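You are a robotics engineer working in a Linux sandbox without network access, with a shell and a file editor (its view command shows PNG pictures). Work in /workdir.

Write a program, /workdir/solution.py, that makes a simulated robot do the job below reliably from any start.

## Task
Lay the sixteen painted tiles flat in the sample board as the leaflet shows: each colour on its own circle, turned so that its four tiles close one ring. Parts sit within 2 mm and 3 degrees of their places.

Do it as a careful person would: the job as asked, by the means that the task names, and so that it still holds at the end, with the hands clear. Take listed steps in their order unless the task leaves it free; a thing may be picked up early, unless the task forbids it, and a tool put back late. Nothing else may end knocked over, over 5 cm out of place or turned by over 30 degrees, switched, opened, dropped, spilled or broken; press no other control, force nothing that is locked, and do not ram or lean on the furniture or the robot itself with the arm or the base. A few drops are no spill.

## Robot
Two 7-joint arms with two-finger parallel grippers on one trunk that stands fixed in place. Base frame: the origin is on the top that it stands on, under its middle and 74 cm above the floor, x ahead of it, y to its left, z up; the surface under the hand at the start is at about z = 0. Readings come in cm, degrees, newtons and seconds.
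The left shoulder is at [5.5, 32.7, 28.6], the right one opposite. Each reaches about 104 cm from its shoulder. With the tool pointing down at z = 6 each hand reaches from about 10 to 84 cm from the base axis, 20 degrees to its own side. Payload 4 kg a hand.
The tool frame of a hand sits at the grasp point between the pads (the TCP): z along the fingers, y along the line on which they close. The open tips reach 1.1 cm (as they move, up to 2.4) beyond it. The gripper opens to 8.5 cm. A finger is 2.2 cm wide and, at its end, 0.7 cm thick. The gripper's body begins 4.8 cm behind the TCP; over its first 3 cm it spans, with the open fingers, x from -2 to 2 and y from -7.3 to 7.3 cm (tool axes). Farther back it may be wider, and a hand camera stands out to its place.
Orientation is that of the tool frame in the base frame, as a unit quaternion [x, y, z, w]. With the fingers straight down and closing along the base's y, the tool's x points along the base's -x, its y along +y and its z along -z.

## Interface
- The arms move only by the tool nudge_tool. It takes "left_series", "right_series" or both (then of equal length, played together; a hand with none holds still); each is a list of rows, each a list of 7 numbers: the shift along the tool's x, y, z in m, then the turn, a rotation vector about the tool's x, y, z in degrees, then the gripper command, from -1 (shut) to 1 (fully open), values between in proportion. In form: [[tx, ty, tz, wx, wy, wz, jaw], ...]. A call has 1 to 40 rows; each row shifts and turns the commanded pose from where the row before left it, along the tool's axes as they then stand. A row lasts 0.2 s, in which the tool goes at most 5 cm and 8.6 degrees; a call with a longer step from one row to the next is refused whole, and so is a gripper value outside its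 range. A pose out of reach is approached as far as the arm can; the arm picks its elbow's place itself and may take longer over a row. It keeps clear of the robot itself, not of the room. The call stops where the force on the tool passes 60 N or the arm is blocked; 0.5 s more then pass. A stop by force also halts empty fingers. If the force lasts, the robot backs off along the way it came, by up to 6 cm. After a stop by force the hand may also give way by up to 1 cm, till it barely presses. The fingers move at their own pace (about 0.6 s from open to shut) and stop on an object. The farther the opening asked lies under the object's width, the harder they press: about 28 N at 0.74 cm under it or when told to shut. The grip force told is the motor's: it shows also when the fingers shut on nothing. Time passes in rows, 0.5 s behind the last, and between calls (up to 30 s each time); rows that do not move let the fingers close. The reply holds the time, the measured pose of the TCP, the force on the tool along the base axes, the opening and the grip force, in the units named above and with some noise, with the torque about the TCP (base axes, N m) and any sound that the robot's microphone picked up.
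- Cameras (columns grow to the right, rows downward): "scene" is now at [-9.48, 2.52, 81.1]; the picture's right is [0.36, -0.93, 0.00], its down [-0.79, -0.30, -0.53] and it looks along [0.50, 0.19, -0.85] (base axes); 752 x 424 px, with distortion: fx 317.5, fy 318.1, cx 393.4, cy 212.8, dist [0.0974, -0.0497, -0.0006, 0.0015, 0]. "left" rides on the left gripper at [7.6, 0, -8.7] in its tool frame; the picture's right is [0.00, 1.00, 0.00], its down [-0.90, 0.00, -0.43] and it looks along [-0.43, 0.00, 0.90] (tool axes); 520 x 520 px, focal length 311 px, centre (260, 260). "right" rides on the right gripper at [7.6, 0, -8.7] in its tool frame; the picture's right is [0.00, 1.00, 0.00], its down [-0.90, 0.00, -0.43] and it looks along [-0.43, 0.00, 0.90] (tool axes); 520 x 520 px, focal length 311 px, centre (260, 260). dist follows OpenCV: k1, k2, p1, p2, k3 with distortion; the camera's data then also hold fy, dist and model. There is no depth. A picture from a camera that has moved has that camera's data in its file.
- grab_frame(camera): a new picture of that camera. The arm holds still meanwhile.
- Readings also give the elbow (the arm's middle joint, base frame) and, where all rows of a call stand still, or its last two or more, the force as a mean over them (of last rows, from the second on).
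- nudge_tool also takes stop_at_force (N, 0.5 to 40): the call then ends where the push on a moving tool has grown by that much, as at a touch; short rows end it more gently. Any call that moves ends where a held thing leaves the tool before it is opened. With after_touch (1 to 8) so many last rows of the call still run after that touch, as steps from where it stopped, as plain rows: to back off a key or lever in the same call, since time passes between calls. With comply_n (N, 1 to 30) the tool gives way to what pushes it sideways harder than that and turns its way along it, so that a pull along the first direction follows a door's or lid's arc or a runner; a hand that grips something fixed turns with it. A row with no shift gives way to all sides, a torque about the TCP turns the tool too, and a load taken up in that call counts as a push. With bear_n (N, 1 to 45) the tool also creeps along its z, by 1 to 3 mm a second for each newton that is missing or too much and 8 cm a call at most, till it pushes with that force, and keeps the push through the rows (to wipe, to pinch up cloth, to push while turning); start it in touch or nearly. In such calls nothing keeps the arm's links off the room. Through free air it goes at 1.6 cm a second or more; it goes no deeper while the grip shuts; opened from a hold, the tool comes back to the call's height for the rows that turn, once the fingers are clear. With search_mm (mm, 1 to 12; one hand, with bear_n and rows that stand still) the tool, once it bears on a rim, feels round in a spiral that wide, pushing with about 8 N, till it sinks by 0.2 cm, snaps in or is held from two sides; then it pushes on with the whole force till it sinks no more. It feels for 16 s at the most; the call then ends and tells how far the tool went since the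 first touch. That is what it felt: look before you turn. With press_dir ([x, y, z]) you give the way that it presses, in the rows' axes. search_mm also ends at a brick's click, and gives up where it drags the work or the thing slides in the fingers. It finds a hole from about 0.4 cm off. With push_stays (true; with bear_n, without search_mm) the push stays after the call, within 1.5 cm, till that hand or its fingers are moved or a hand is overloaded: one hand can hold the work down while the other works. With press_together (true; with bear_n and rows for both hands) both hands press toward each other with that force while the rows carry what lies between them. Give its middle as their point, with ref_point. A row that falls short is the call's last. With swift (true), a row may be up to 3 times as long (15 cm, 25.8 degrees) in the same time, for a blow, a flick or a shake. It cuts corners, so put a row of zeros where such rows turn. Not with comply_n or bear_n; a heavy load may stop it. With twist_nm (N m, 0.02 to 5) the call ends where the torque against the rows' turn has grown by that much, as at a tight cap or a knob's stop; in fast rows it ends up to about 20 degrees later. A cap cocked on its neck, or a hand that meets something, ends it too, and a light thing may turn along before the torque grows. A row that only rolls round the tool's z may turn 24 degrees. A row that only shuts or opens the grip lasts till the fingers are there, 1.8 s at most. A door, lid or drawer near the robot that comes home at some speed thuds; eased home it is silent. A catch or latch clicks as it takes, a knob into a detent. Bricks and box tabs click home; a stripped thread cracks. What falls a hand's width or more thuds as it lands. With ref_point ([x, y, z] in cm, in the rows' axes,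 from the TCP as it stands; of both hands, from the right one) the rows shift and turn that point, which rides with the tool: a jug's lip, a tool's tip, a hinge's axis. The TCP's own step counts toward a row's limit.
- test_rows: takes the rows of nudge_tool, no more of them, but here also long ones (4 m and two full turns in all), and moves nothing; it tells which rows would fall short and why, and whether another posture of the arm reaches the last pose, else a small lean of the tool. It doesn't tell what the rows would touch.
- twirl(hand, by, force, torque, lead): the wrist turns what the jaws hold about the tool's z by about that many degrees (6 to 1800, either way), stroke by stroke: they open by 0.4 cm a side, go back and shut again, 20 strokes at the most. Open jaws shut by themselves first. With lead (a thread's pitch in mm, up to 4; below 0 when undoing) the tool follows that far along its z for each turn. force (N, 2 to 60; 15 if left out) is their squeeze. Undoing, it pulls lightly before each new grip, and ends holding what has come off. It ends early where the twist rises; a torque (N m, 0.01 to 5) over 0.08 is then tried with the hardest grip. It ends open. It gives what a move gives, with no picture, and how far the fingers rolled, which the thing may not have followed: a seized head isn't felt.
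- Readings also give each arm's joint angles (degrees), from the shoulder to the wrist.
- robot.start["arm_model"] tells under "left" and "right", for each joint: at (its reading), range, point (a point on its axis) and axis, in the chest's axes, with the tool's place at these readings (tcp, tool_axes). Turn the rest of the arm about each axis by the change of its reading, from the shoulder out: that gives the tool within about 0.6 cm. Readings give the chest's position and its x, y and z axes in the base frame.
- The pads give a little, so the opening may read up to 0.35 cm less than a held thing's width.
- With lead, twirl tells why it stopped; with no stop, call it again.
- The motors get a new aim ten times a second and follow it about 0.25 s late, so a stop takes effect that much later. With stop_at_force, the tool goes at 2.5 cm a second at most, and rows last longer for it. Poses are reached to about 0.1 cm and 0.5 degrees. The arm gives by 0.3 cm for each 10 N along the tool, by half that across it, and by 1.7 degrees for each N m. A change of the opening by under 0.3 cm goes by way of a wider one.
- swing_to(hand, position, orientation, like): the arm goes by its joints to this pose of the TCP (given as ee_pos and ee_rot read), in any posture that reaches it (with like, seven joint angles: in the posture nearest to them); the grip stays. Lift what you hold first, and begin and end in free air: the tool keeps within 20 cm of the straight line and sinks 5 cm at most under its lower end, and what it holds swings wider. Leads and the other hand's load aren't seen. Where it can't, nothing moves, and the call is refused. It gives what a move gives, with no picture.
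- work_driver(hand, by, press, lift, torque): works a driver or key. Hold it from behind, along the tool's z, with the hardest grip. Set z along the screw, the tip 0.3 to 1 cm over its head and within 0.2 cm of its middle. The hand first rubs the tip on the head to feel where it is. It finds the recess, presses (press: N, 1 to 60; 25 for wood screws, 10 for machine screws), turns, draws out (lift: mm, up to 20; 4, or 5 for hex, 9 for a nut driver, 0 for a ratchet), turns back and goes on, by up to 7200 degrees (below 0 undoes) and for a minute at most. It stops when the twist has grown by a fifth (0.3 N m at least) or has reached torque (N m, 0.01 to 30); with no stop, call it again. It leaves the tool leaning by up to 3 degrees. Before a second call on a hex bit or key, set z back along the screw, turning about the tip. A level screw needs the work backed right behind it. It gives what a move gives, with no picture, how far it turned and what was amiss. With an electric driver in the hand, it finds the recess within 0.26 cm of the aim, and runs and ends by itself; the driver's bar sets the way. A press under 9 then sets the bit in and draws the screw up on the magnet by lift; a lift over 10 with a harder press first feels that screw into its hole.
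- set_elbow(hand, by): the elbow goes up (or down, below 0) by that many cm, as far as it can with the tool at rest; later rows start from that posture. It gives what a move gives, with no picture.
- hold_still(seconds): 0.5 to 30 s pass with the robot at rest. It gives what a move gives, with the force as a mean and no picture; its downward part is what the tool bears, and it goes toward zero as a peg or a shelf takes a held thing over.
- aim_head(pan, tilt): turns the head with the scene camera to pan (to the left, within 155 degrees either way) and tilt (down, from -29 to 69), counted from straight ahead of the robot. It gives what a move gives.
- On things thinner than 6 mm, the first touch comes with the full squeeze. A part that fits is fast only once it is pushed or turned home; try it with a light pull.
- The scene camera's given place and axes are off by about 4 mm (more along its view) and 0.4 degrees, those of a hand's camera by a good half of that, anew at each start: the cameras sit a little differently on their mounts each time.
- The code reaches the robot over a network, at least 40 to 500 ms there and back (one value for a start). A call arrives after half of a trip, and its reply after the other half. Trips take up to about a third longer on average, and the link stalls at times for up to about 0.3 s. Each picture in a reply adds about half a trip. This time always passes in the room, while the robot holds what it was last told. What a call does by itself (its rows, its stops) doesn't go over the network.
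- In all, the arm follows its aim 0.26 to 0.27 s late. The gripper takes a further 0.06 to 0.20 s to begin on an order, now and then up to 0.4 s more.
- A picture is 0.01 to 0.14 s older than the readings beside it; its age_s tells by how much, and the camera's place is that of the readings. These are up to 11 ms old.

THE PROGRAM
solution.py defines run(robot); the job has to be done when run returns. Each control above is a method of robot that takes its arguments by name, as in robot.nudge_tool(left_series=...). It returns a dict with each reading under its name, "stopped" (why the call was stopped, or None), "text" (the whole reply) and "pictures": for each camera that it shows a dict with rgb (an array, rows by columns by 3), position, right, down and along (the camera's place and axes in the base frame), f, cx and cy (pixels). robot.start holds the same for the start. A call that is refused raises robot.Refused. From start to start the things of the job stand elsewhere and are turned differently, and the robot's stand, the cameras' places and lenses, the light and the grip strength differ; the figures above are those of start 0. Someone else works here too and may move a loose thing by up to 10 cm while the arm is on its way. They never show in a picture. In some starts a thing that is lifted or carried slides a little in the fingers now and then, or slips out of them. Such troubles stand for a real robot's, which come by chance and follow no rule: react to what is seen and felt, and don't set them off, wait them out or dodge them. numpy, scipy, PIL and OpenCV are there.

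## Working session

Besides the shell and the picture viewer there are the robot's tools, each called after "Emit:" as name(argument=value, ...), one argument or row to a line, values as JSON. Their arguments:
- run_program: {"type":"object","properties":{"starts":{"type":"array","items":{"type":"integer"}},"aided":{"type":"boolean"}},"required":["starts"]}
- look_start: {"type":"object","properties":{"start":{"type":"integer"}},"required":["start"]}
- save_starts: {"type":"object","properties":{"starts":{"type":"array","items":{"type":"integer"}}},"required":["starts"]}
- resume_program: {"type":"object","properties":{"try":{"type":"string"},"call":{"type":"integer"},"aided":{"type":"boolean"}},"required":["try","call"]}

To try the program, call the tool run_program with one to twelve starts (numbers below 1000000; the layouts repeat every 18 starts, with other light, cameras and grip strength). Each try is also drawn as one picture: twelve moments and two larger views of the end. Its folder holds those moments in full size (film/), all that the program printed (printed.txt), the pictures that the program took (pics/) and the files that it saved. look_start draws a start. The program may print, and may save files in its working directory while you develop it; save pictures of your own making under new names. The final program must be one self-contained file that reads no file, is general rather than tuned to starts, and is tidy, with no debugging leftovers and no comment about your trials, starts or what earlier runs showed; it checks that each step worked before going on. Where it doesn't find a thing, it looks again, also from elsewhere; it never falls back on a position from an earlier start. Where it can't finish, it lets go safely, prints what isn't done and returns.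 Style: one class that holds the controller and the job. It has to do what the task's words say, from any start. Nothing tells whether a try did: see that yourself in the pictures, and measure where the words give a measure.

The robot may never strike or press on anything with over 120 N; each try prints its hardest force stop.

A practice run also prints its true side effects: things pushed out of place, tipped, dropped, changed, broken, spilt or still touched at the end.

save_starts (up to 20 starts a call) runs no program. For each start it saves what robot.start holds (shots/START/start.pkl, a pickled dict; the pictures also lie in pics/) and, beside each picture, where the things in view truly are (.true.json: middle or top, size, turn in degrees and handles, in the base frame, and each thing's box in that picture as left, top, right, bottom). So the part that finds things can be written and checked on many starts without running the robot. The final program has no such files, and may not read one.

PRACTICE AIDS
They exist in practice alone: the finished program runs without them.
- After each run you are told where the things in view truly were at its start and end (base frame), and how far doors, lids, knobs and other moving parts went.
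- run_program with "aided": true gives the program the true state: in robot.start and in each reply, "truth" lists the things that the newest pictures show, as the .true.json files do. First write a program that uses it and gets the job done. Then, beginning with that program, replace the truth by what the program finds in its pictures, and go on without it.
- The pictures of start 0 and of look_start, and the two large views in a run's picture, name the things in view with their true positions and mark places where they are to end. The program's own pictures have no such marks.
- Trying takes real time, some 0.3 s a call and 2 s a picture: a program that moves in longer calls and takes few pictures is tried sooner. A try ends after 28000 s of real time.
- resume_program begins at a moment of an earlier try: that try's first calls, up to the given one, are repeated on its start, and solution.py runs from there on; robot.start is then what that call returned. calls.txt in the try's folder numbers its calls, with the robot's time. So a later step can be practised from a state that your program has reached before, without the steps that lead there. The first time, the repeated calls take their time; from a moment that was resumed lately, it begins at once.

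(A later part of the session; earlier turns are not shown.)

View /tmp/m0.png

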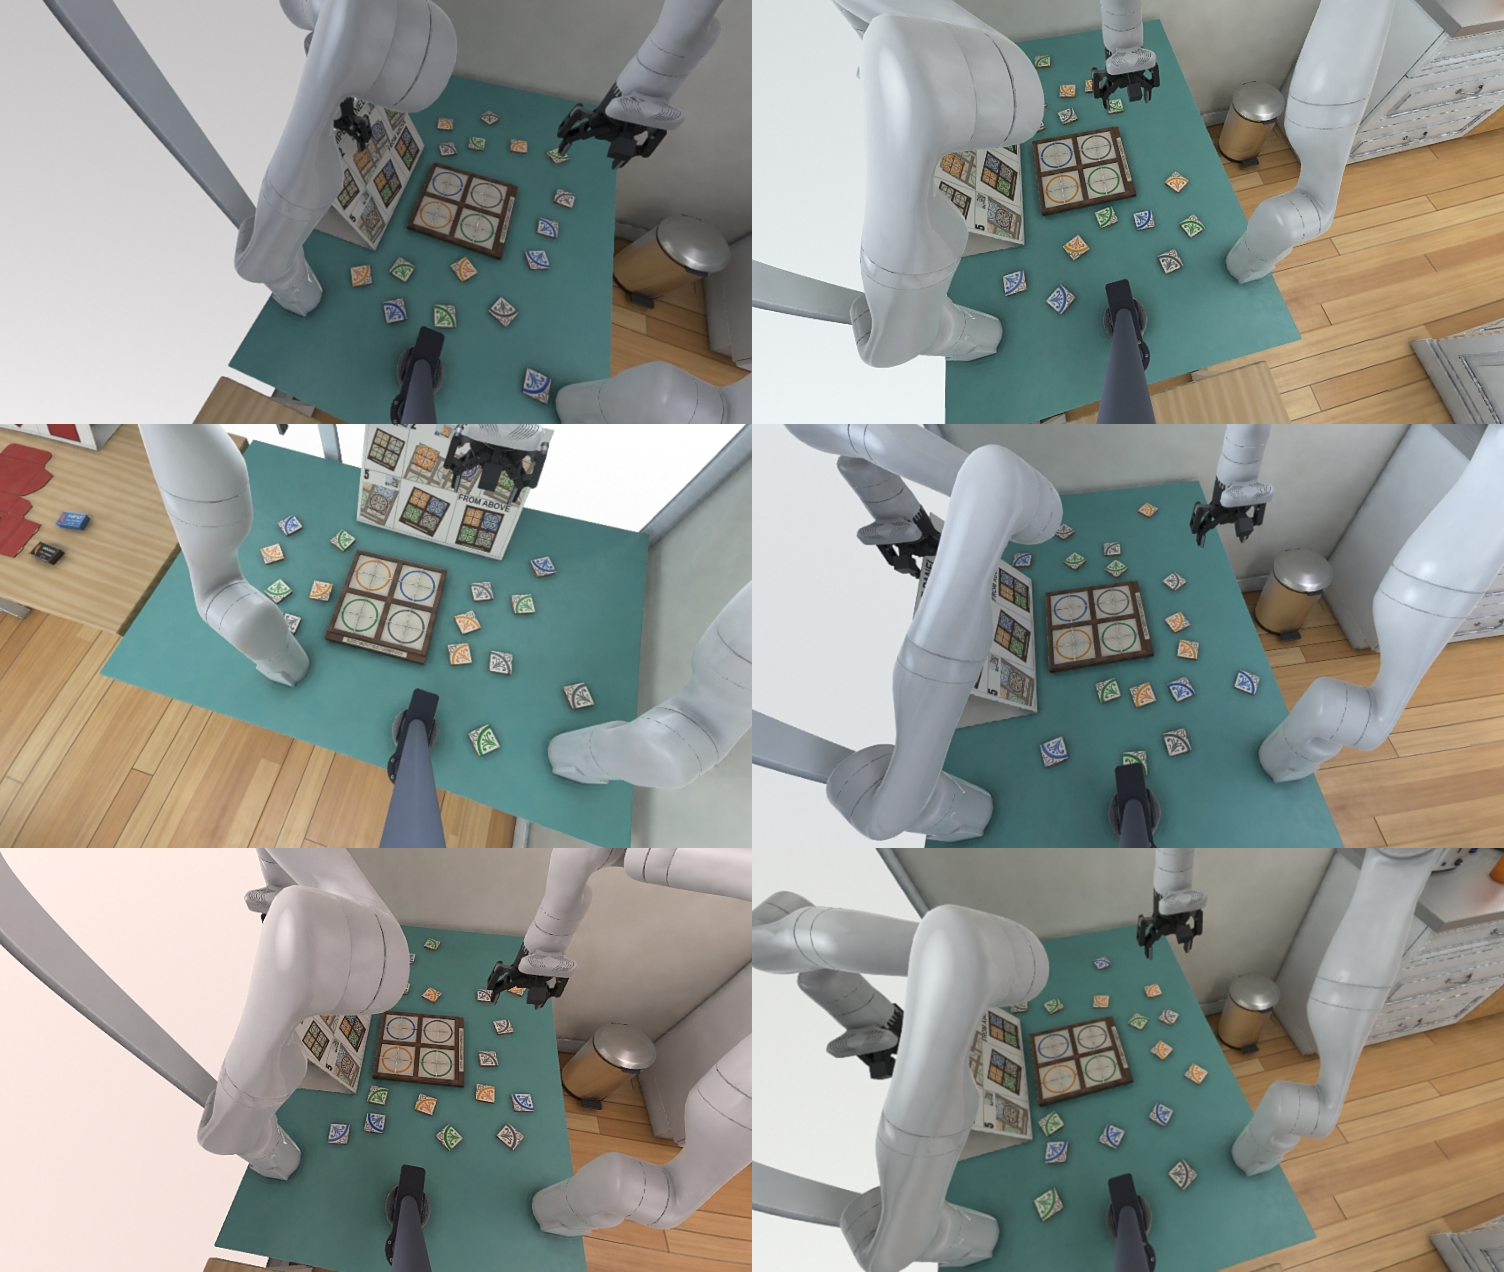

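View /tmp/m1.png

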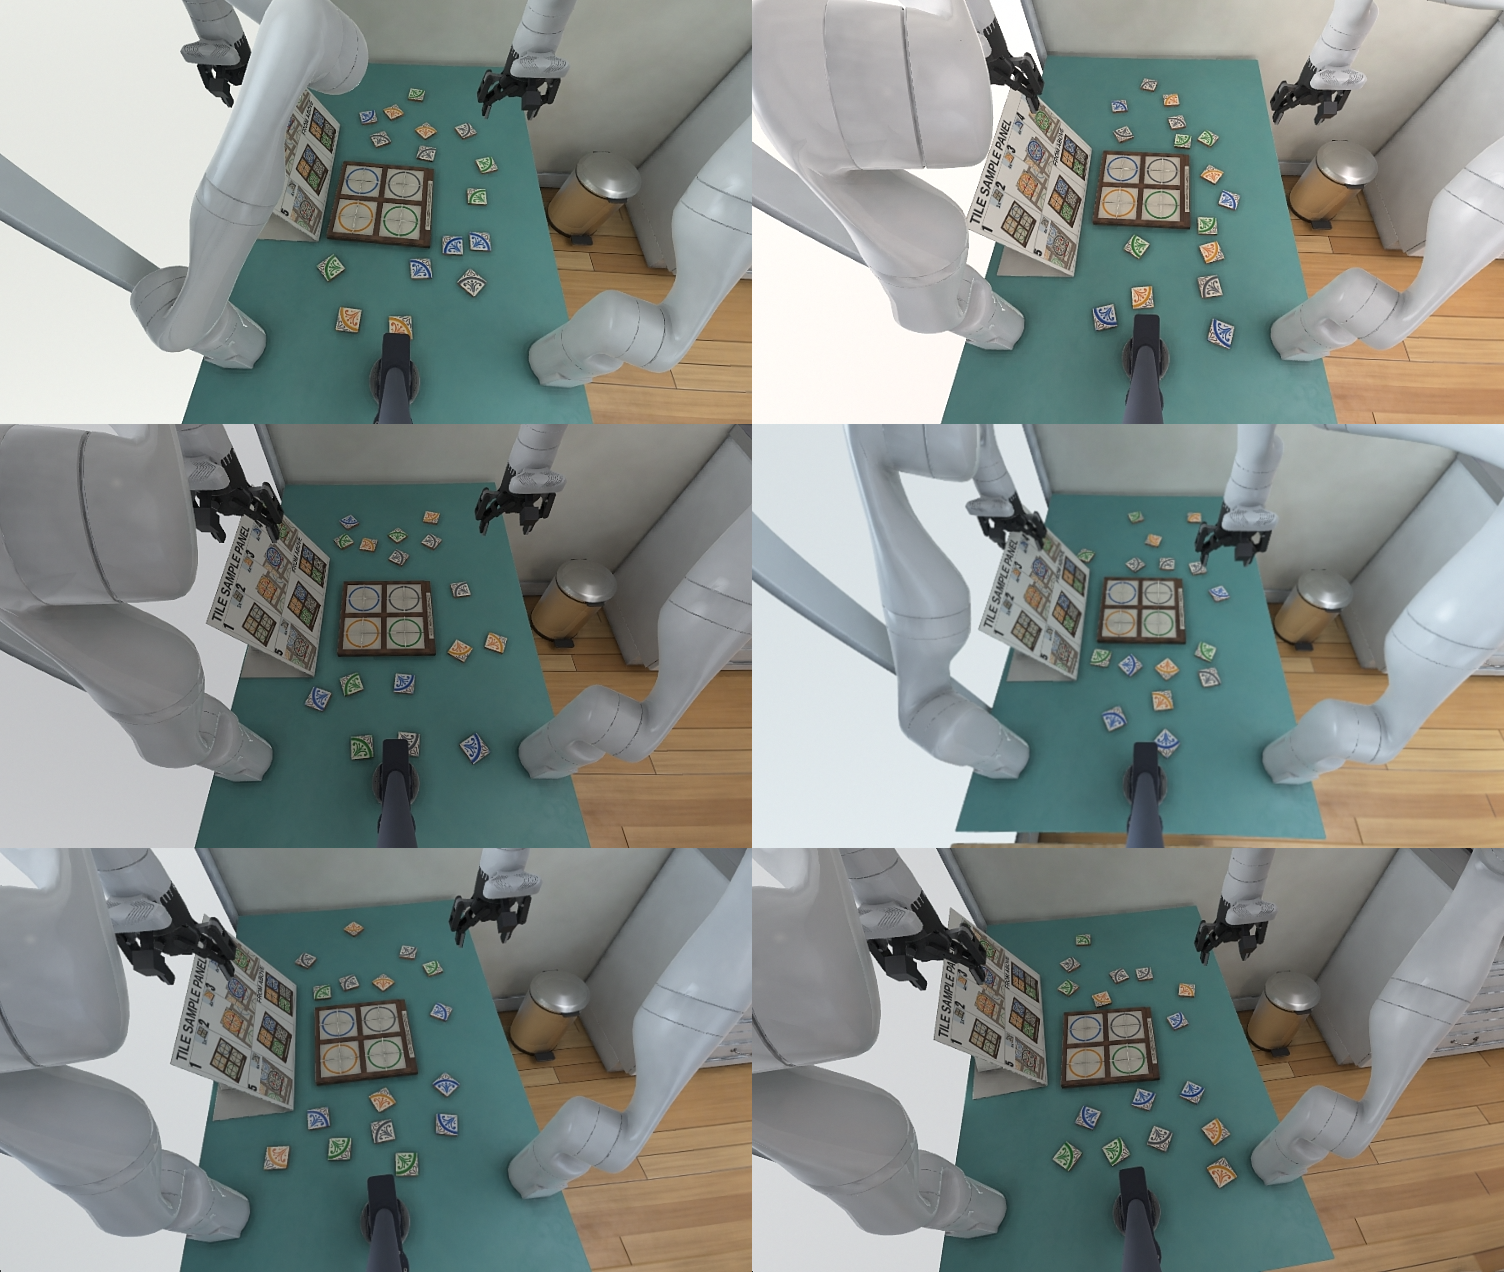

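View /tmp/m2.png

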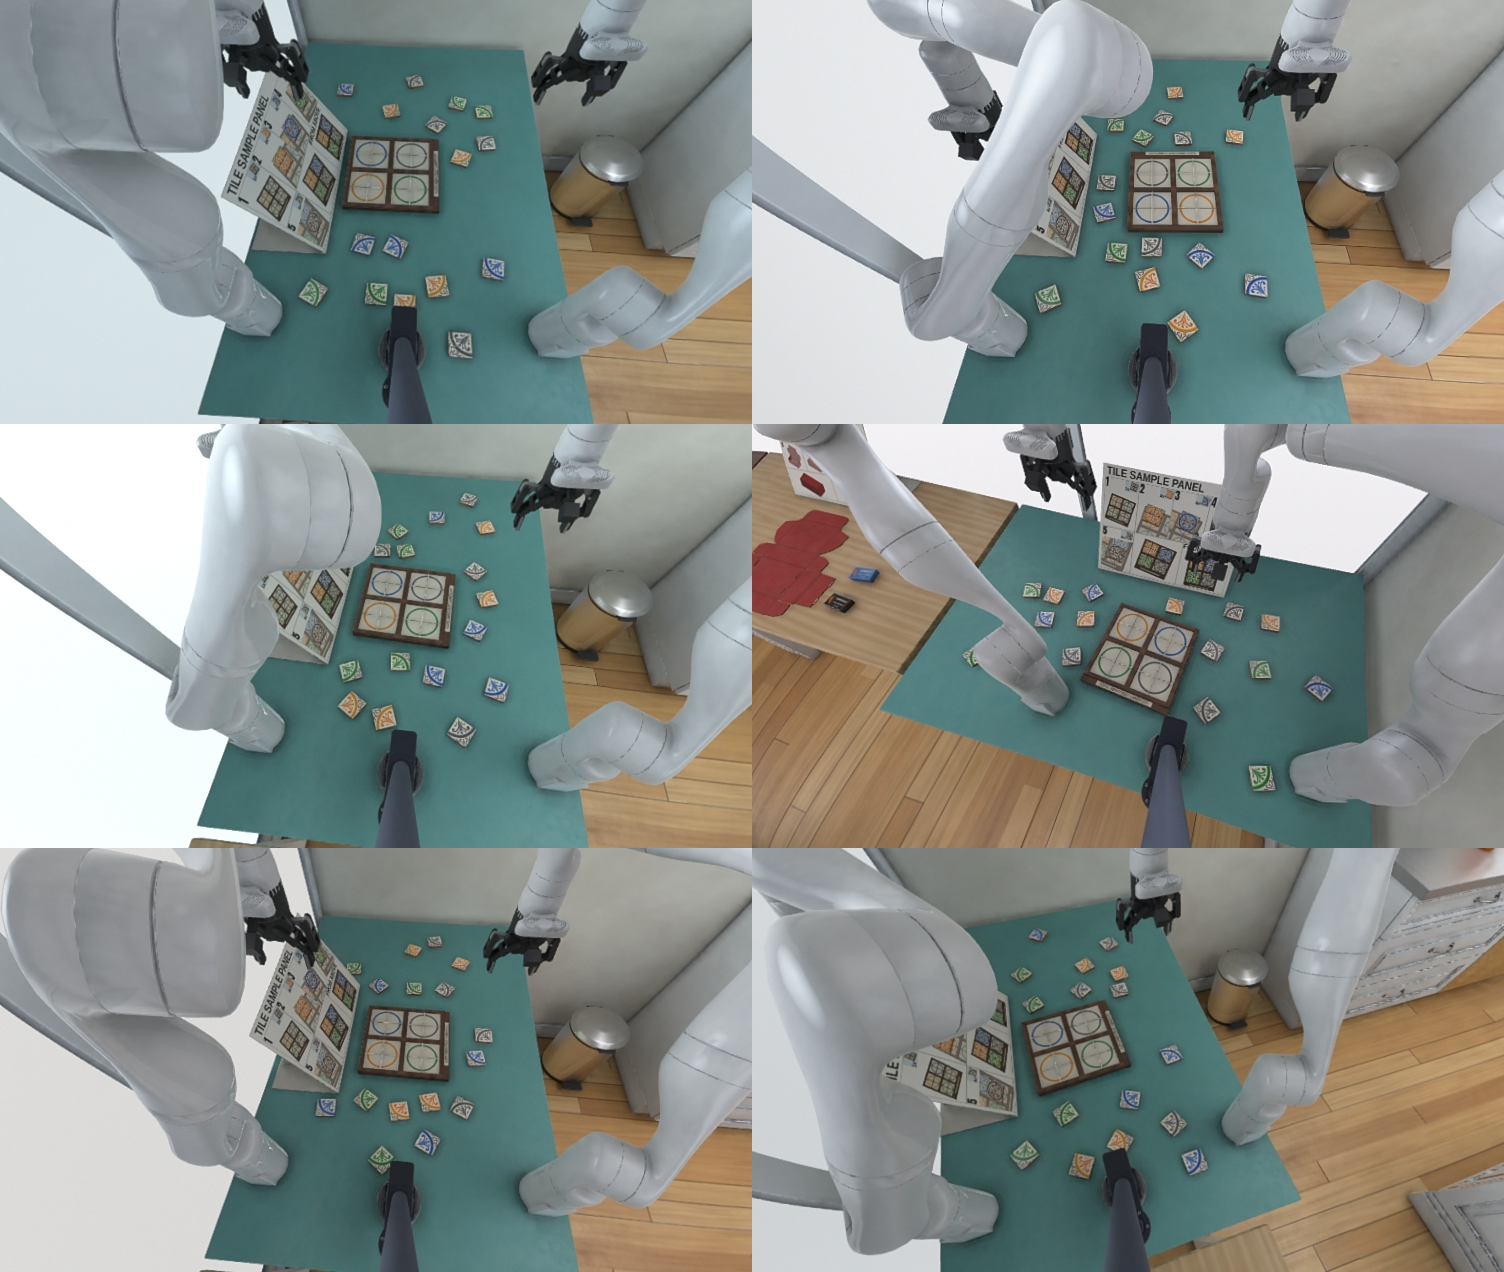

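```bash
mkdir -p /workdir/dev; cd /workdir; cat > dev/base.py <<'E'
import numpy as np, cv2, pickle, time
from scipy.spatial.transform import Rotation as Rot
DOWN=np.array([[-1,0,0],[0,1,0],[0,0,-1.]])
def Rz(a): return Rot.from_euler('z',a,degrees=True).as_matrix()
def Ry(a): return Rot.from_euler('y',a,degrees=True).as_matrix()
def Rx(a): return Rot.from_euler('x',a,degrees=True).as_matrix()
class B:
    def __init__(s,robot):
        s.r=robot; s.last=robot.start; s.jaw={'left':1,'right':1}; s.n=0
    def pose(s,h):
        return np.array(s.last[h+'_ee_pos']),Rot.from_quat(s.last[h+'_ee_rot']).as_matrix()
    def rows(s,p,R,p1,R1,jaw,step=4,turn=8):
        rv=Rot.from_matrix(R.T@R1).as_rotvec(degrees=True)
        n=max(1,int(np.ceil(max(np.linalg.norm(p1-p)/step,np.linalg.norm(rv)/turn))))
        out=[]
        for i in range(n):
            Ri=R@Rot.from_rotvec(rv*i/n,degrees=True).as_matrix()
            out.append([*(Ri.T@(p1-p)/n/100),*(rv/n),jaw])
        return [[float(v) for v in r] for r in out]
    def move(s,h,p1,R1=None,jaw=None,step=4,turn=8,**kw):
        p,R=s.pose(h)
        if R1 is None: R1=R
        if jaw is not None: s.jaw[h]=jaw
        rows=s.rows(p,R,np.array(p1,float),R1,s.jaw[h],step,turn)
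        while rows:
            s.last=s.r.nudge_tool(**{h+'_series':rows[:40]},**kw); rows=rows[40:]
        p,R=s.pose(h)
        print('move',h,np.round(p1,2),'->',p,'rot err',np.round(Rot.from_matrix(R1.T@R).as_rotvec(degrees=True),2),s.last['stopped'],s.last['clock'],s.last[h+'_contact_force'],s.last[h+'_grip_width'],s.last[h+'_joint angles'],list(s.last['pictures']))
        return s.last
    def grab(s,c,name=None):
        r=s.r.grab_frame(camera=c)
        if name: pickle.dump(r,open(name+'.pkl','wb'))
        return r
E
cat dev/base.py > solution.py; cat >> solution.py <<'E'
def run(robot):
    b=B(robot)
    r=b.move('right',[36,11,30],Ry(-35)@DOWN); print(r['text'])
    r=b.grab('right'); print(r['text'], r.keys())
    b.move('right',[46,20,22],Ry(-40)@DOWN); b.grab('right')
    b.move('right',[46,2,22],Ry(-40)@DOWN); b.grab('right')
    b.move('right',[44,2,12],Ry(-40)@DOWN); b.grab('right')
    b.move('right',[44,20,12],Ry(-40)@DOWN); b.grab('right')
    b.move('right',[28,15,16],Ry(20)@DOWN); b.grab('right')
    b.move('right',[25,9,7],Ry(0)@DOWN); b.grab('right')
    b.move('right',[30,-5,8],Ry(0)@DOWN); b.grab('right')
    b.move('right',[30,-5,4],Ry(0)@DOWN,jaw=0.5); b.grab('right')
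    b.move('right',[30,-5,20],Ry(0)@DOWN,jaw=1)
    b.move('right',[30,-5,25],Ry(60)@DOWN); b.grab('right')
    b.move('right',[25,-20,25],Rz(-45)@Ry(80)@DOWN); b.grab('right')
    r=robot.aim_head(pan=0,tilt=69); print(r['text'],r['pictures'].keys()); b.grab('scene')
    print(robot.test_rows(right_series=[[0,0,0.5,0,0,0,1]]))
E
```

```text
(no output)
```

Emit:
run_program(
  starts=[2],
)

```text
start 2: the program ran to its end; ended at 32 s after 26 calls; force stops 0; side effects: none; picture: runs/003_start2/film.png
truly, at the start (base frame, cm): sample board middle [28.6, 15.4, 1.1], turned -87.0 degrees; orange tile middle [21.1, -5.3, 0.5], turned 24.0 degrees; orange tile middle [27.0, 33.4, 0.5], turned -173.0 degrees; orange tile middle [33.5, 50.2, 0.5], turned 130.0 degrees; orange tile middle [29.9, -5.2, 0.5], turned -52.0 degrees; blue tile middle [43.8, 49.5, 0.5], turned 54.0 degrees; blue tile middle [51.8, -20.4, 0.5], turned 123.0 degrees; green tile middle [39.2, -17.3, 0.5], turned 21.0 degrees; green tile middle [43.7, 33.7, 0.5], turned 68.0 degrees; green tile middle [23.5, 43.8, 0.5], turned 153.0 degrees; green tile middle [3.2, -14.9, 0.5], turned 41.0 degrees; grey tile middle [39.7, -6.7, 0.5], turned -66.0 degrees; grey tile middle [19.6, -33.1, 0.5], turned 30.0 degrees; grey tile middle [22.0, -15.1, 0.5], turned -83.0 degrees; grey tile middle [15.6, 37.7, 0.5], turned 90.0 degrees; leaflet middle [60.7, 11.3, 13.3], turned -91.0 degrees
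truly, at the end (base frame, cm): sample board middle [28.6, 15.4, 1.1], turned -87.0 degrees; orange tile middle [21.1, -5.3, 0.5], turned 24.0 degrees; orange tile middle [27.0, 33.4, 0.5], turned -173.0 degrees; orange tile middle [33.5, 50.2, 0.5], turned 130.0 degrees; orange tile middle [29.9, -5.2, 0.5], turned -52.0 degrees; blue tile middle [43.8, 49.5, 0.5], turned 54.0 degrees; blue tile middle [21.9, 58.2, 0.5], turned -51.0 degrees; blue tile middle [14.6, 47.8, 0.5], turned -115.0 degrees; blue tile middle [51.8, -20.4, 0.5], turned 123.0 degrees; green tile middle [39.2, -17.3, 0.5], turned 21.0 degrees; green tile middle [43.7, 33.7, 0.5], turned 68.0 degrees; green tile middle [23.5, 43.8, 0.5], turned 153.0 degrees; green tile middle [3.2, -14.9, 0.5], turned 41.0 degrees; grey tile middle [39.7, -6.7, 0.5], turned -66.0 degrees; grey tile middle [19.6, -33.1, 0.5], turned 30.0 degrees; grey tile middle [22.0, -15.1, 0.5], turned -83.0 degrees
3] None 14.2 [-0.3, -0.3, 0.8] 8.53 [42.8, 47.4, -26.3, 70.3, 1.8, 74.4, 116.6] []
move right [25  9  7] -> [25.18  8.85  6.95] rot err [0.   0.46 0.23] None 16.2 [0.1, 0.2, -0.6] 8.53 [53.8, 39.3, -16.9, 101.5, 15.5, 41.7, 101.0] []
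move right [30 -5  8] -> [29.9  -4.93  8.15] rot err [-0.34 -0.23  0.11] None 18.6 [0.4, -1.2, 0.1] 8.53 [35.9, 29.8, -18.1, 119.0, 16.2, 33.1, 114.5] []
move right [30 -5  4] -> [29.83 -5.12  3.96] rot err [0.34 0.23 0.11] None 20.4 [0.2, -0.2, 0.1] 6.4 [38.5, 35.4, -15.0, 120.5, 19.6, 26.8, 111.4] []
move right [30 -5 20] -> [30.13 -4.88 19.64] rot err [ 0.   -0.11 -0.23] None 22.9 [-0.4, 0.4, -0.9] 8.51 [30.5, 17.9, -23.9, 109.3, 8.9, 54.6, 121.7] []
move right [30 -5 25] -> [29.94 -4.95 25.11] rot err [-0.04  0.   -0.16] None 25.4 [0.6, 0.8, -0.3] 8.51 [15.4, 50.9, -27.0, 72.9, -16.2, 107.5, 139.4] []
move right [ 25 -20  25] -> [ 25.3  -17.96  25.16] rot err [ 5.87 -2.35 -1.5 ] stopped in row 7 (right hand): the arm was blocked (upper arm on something outside); the commanded pose is now the measured one 28.4 [0.2, -0.4, -0.8] 8.51 [-19.1, 44.7, -20.0, 109.5, -29.1, 94.0, 154.4] []
clock: 30.5
left_ee_pos: [44.49, 46.89, 30.74]
left_ee_rot: [0.0, 1.0, 0.0, 0.001]
left_contact_force: [0.3, 0.8, 0.8]
left_ft_torque: [0.02, -0.03, 0.02]
left_grip_width: 8.49
left_gripper_force: 0.0
left_joint angles: [20.5, 18.9, 55.8, 91.2, -15.9, 78.3, -142.9]
left_elbow: [19.42, 28.85, 68.18]
right_ee_pos: [25.29, -17.97, 25.16]
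right_ee_rot: [0.258, 0.735, 0.211, -0.59]
right_contact_force: [0.5, -0.3, 0.2]
right_ft_torque: [-0.02, -0.01, 0.04]
right_grip_width: 8.51
right_gripper_force: 0.0
right_joint angles: [-19.1, 44.7, -20.0, 109.5, -29.1, 94.0, 154.3]
right_elbow: [33.85, -43.04, 58.63]
the right upper arm leant on something, up to 15 N
chest position: [0.01, 0.02, 28.59]
chest axes: [[1.0, 0.0, -0.0001], [0.0, 1.0, -0.0002], [0.0001, 0.0002, 1.0]]
head pan, tilt: [0.0, 68.8]
stops so far: 1 dict_keys([])
{'stopped': None, 'text': "right hand would fall short: row 1 (row 1: the arm would meet the robot's body; short by 19.3 cm and 0.0 degrees; no clear posture reaches the last pose from here; it does with the tool turned by [-3.0, 2.0, 15.0] degrees about the base axes)", 'right hand would fall short': "row 1 (row 1: the arm would meet the robot's body; short by 19.3 cm and 0.0 degrees; no clear posture reaches the last pose from here; it does with the tool turned by [-3.0, 2.0, 15.0] degrees about the base axes)", 'pictures': {}}
```

```bash
cd /workdir/runs/003_start2; ls -R . | head -80; cat printed.txt; cat calls.txt
```

```text
.:
calls.txt
film
film.png
pics
printed.txt
solution.py

./film:
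00_0s.png
01_7s.png
02_7s.png
03_14s.png
04_14s.png
05_21s.png
06_21s.png
07_26s.png
08_26s.png
09_31s.png
10_31s.png
11_32s.png

./pics:
000_left.json
000_left.png
000_right.json
000_right.png
000_scene.json
000_scene.png
002_right.json
002_right.png
004_right.json
004_right.png
007_right.json
007_right.png
009_right.json
009_right.png
011_right.json
011_right.png
014_right.json
014_right.png
016_right.json
016_right.png
018_right.json
018_right.png
021_right.json
021_right.png
024_right.json
024_right.png
027_right.json
027_right.png
029_scene.json
029_scene.png
move right [36 11 30] -> [36.27 11.27 30.07] rot err [0.18 0.31 0.18] None 1.8 [0.4, 1.3, -0.1] 8.53 [76.1, 23.6, 3.3, 88.0, 36.4, 62.7, 91.0] []
clock: 1.8
left_ee_pos: [44.49, 46.88, 30.75]
left_ee_rot: [0.0, 1.0, 0.0, 0.0]
left_contact_force: [-0.1, 0.0, -1.2]
left_ft_torque: [0.01, -0.03, 0.02]
left_grip_width: 8.49
left_gripper_force: 0.3
left_joint angles: [20.5, 18.9, 55.8, 91.2, -15.9, 78.3, -142.9]
left_elbow: [19.42, 28.85, 68.18]
right_ee_pos: [36.27, 11.27, 30.07]
right_ee_rot: [0.002, 0.954, -0.001, 0.298]
right_contact_force: [0.4, 1.3, -0.1]
right_ft_torque: [-0.03, 0.02, -0.01]
right_grip_width: 8.53
right_gripper_force: 0.0
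right_joint angles: [76.1, 23.6, 3.3, 88.0, 36.4, 62.7, 91.0]
right_elbow: [10.58, -16.62, 67.36]
right joints allow a turn about the tool's z of: [310.0, -90.0]
chest position: [0.01, 0.01, 28.59]
chest axes: [[1.0, 0.0, 0.0], [0.0, 1.0, 0.0], [0.0, 0.0, 1.0]]
head pan, tilt: [17.7, 67.8]
taken dict_keys(['stopped', 'text', 'taken', 'pictures'])
move right [46 20 22] -> [45.63 19.87 22.16] rot err [-0.08 -0.24 -0.22] None 4.0 [0.3, 0.6, 0.5] 8.53 [73.5, 42.0, 7.4, 74.6, 40.7, 54.7, 90.0] []
move right [46  2 22] -> [46.04  2.04 21.97] rot err [-0.25  0.01 -0.03] None 6.5 [0.6, 0.3, 0.3] 8.53 [70.7, 24.3, 14.6, 108.9, 51.2, 35.8, 82.1] []
move right [44  2 12] -> [44.29  1.81 11.88] rot err [ 0.11  0.01 -0.04] None 8.5 [-0.6, -0.1, -0.6] 8.53 [78.7, 36.3, 23.6, 116.5, 67.6, 22.7, 56.0] []
move right [44 20 12] -> [43.69 20.15 12.11] rot err [ 0.11  0.12 -0.04] None 11.1 [0.4, 0.8, 0.6] 8.53 [75.6, 49.4, 7.7, 80.5, 46.4, 46.4, 76.9] []
move right [28 15 16] -> [28.16 15.04 15.95] rot err [-0.09 -0.66 -0.13] None 14.2 [-0.3, -0.3, 0.8] 8.53 [42.8, 47.4, -26.3, 70.3, 1.8, 74.4, 116.6] []
move right [25  9  7] -> [25.18  8.85  6.95] rot err [0.   0.46 0.23] None 16.2 [0.1, 0.2, -0.6] 8.53 [53.8, 39.3, -16.9, 101.5, 15.5, 41.7, 101.0] []
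move right [30 -5  8] -> [29.9  -4.93  8.15] rot err [-0.34 -0.23  0.11] None 18.6 [0.4, -1.2, 0.1] 8.53 [35.9, 29.8, -18.1, 119.0, 16.2, 33.1, 114.5] []
move right [30 -5  4] -> [29.83 -5.12  3.96] rot err [0.34 0.23 0.11] None 20.4 [0.2, -0.2, 0.1] 6.4 [38.5, 35.4, -15.0, 120.5, 19.6, 26.8, 111.4] []
move right [30 -5 20] -> [30.13 -4.88 19.64] rot err [ 0.   -0.11 -0.23] None 22.9 [-0.4, 0.4, -0.9] 8.51 [30.5, 17.9, -23.9, 109.3, 8.9, 54.6, 121.7] []
move right [30 -5 25] -> [29.94 -4.95 25.11] rot err [-0.04  0.   -0.16] None 25.4 [0.6, 0.8, -0.3] 8.51 [15.4, 50.9, -27.0, 72.9, -16.2, 107.5, 139.4] []
move right [ 25 -20  25] -> [ 25.3  -17.96  25.16] rot err [ 5.87 -2.35 -1.5 ] stopped in row 7 (right hand): the arm was blocked (upper arm on something outside); the commanded pose is now the measured one 28.4 [0.2, -0.4, -0.8] 8.51 [-19.1, 44.7, -20.0, 109.5, -29.1, 94.0, 154.4] []
clock: 30.5
left_ee_pos: [44.49, 46.89, 30.74]
left_ee_rot: [0.0, 1.0, 0.0, 0.001]
left_contact_force: [0.3, 0.8, 0.8]
left_ft_torque: [0.02, -0.03, 0.02]
left_grip_width: 8.49
left_gripper_force: 0.0
left_joint angles: [20.5, 18.9, 55.8, 91.2, -15.9, 78.3, -142.9]
left_elbow: [19.42, 28.85, 68.18]
right_ee_pos: [25.29, -17.97, 25.16]
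right_ee_rot: [0.258, 0.735, 0.211, -0.59]
right_contact_force: [0.5, -0.3, 0.2]
right_ft_torque: [-0.02, -0.01, 0.04]
right_grip_width: 8.51
right_gripper_force: 0.0
right_joint angles: [-19.1, 44.7, -20.0, 109.5, -29.1, 94.0, 154.3]
right_elbow: [33.85, -43.04, 58.63]
the right upper arm leant on something, up to 15 N
chest position: [0.01, 0.02, 28.59]
chest axes: [[1.0, 0.0, -0.0001], [0.0, 1.0, -0.0002], [0.0001, 0.0002, 1.0]]
head pan, tilt: [0.0, 68.8]
stops so far: 1 dict_keys([])
{'stopped': None, 'text': "right hand would fall short: row 1 (row 1: the arm would meet the robot's body; short by 19.3 cm and 0.0 degrees; no clear posture reaches the last pose from here; it does with the tool turned by [-3.0, 2.0, 15.0] degrees about the base axes)", 'right hand would fall short': "row 1 (row 1: the arm would meet the robot's body; short by 19.3 cm and 0.0 degrees; no clear posture reaches the last pose from here; it does with the tool turned by [-3.0, 2.0, 15.0] degrees about the base axes)", 'pictures': {}}
1 1.8 s nudge_tool
2 2.1 s grab_frame
3 4.0 s nudge_tool
4 4.4 s grab_frame
5 6.5 s nudge_tool
6 6.8 s grab_frame
7 8.5 s nudge_tool
8 8.9 s grab_frame
9 11.1 s nudge_tool
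10 11.5 s grab_frame
11 14.2 s nudge_tool
12 14.5 s grab_frame
13 16.2 s nudge_tool
14 16.6 s grab_frame
15 18.6 s nudge_tool
16 18.9 s grab_frame
17 20.4 s nudge_tool
18 20.8 s grab_frame
19 22.9 s nudge_tool
20 25.4 s nudge_tool
21 25.8 s grab_frame
22 28.4 s nudge_tool
23 28.7 s grab_frame
24 30.5 s aim_head
25 30.9 s grab_frame
26 31.4 s test_rows
```

View /workdir/runs/003_start2/film.png

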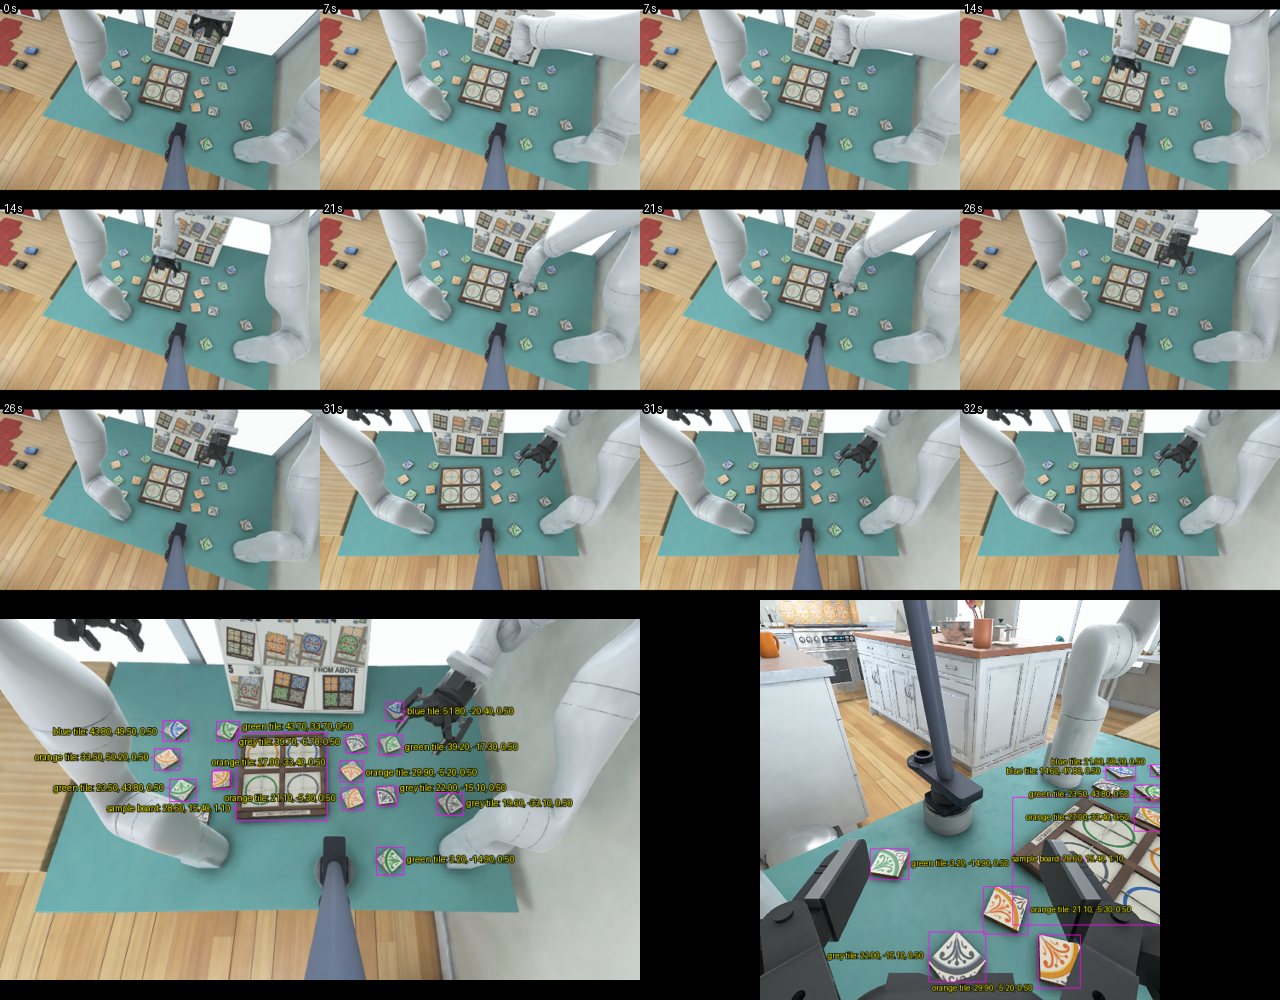

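```bash
cd /workdir/runs/003_start2/pics; python3 -c "
import cv2,numpy as np
L=lambda n:cv2.imread(f'{n:03d}_right.png')
f=lambda im:cv2.resize(im[::-1,::-1],None,fx=1.5,fy=1.5,interpolation=cv2.INTER_CUBIC)
cv2.imwrite('/tmp/a.png',np.vstack([np.hstack([f(L(4)),f(L(7))]),np.hstack([f(L(11)),f(L(9))])]))
f=lambda im:cv2.resize(im,None,fx=1.5,fy=1.5,interpolation=cv2.INTER_CUBIC)
cv2.imwrite('/tmp/b.png',np.vstack([np.hstack([f(L(14)),f(L(16))]),np.hstack([f(L(18)),f(L(21))])]))
"
```

```text
(no output)
```

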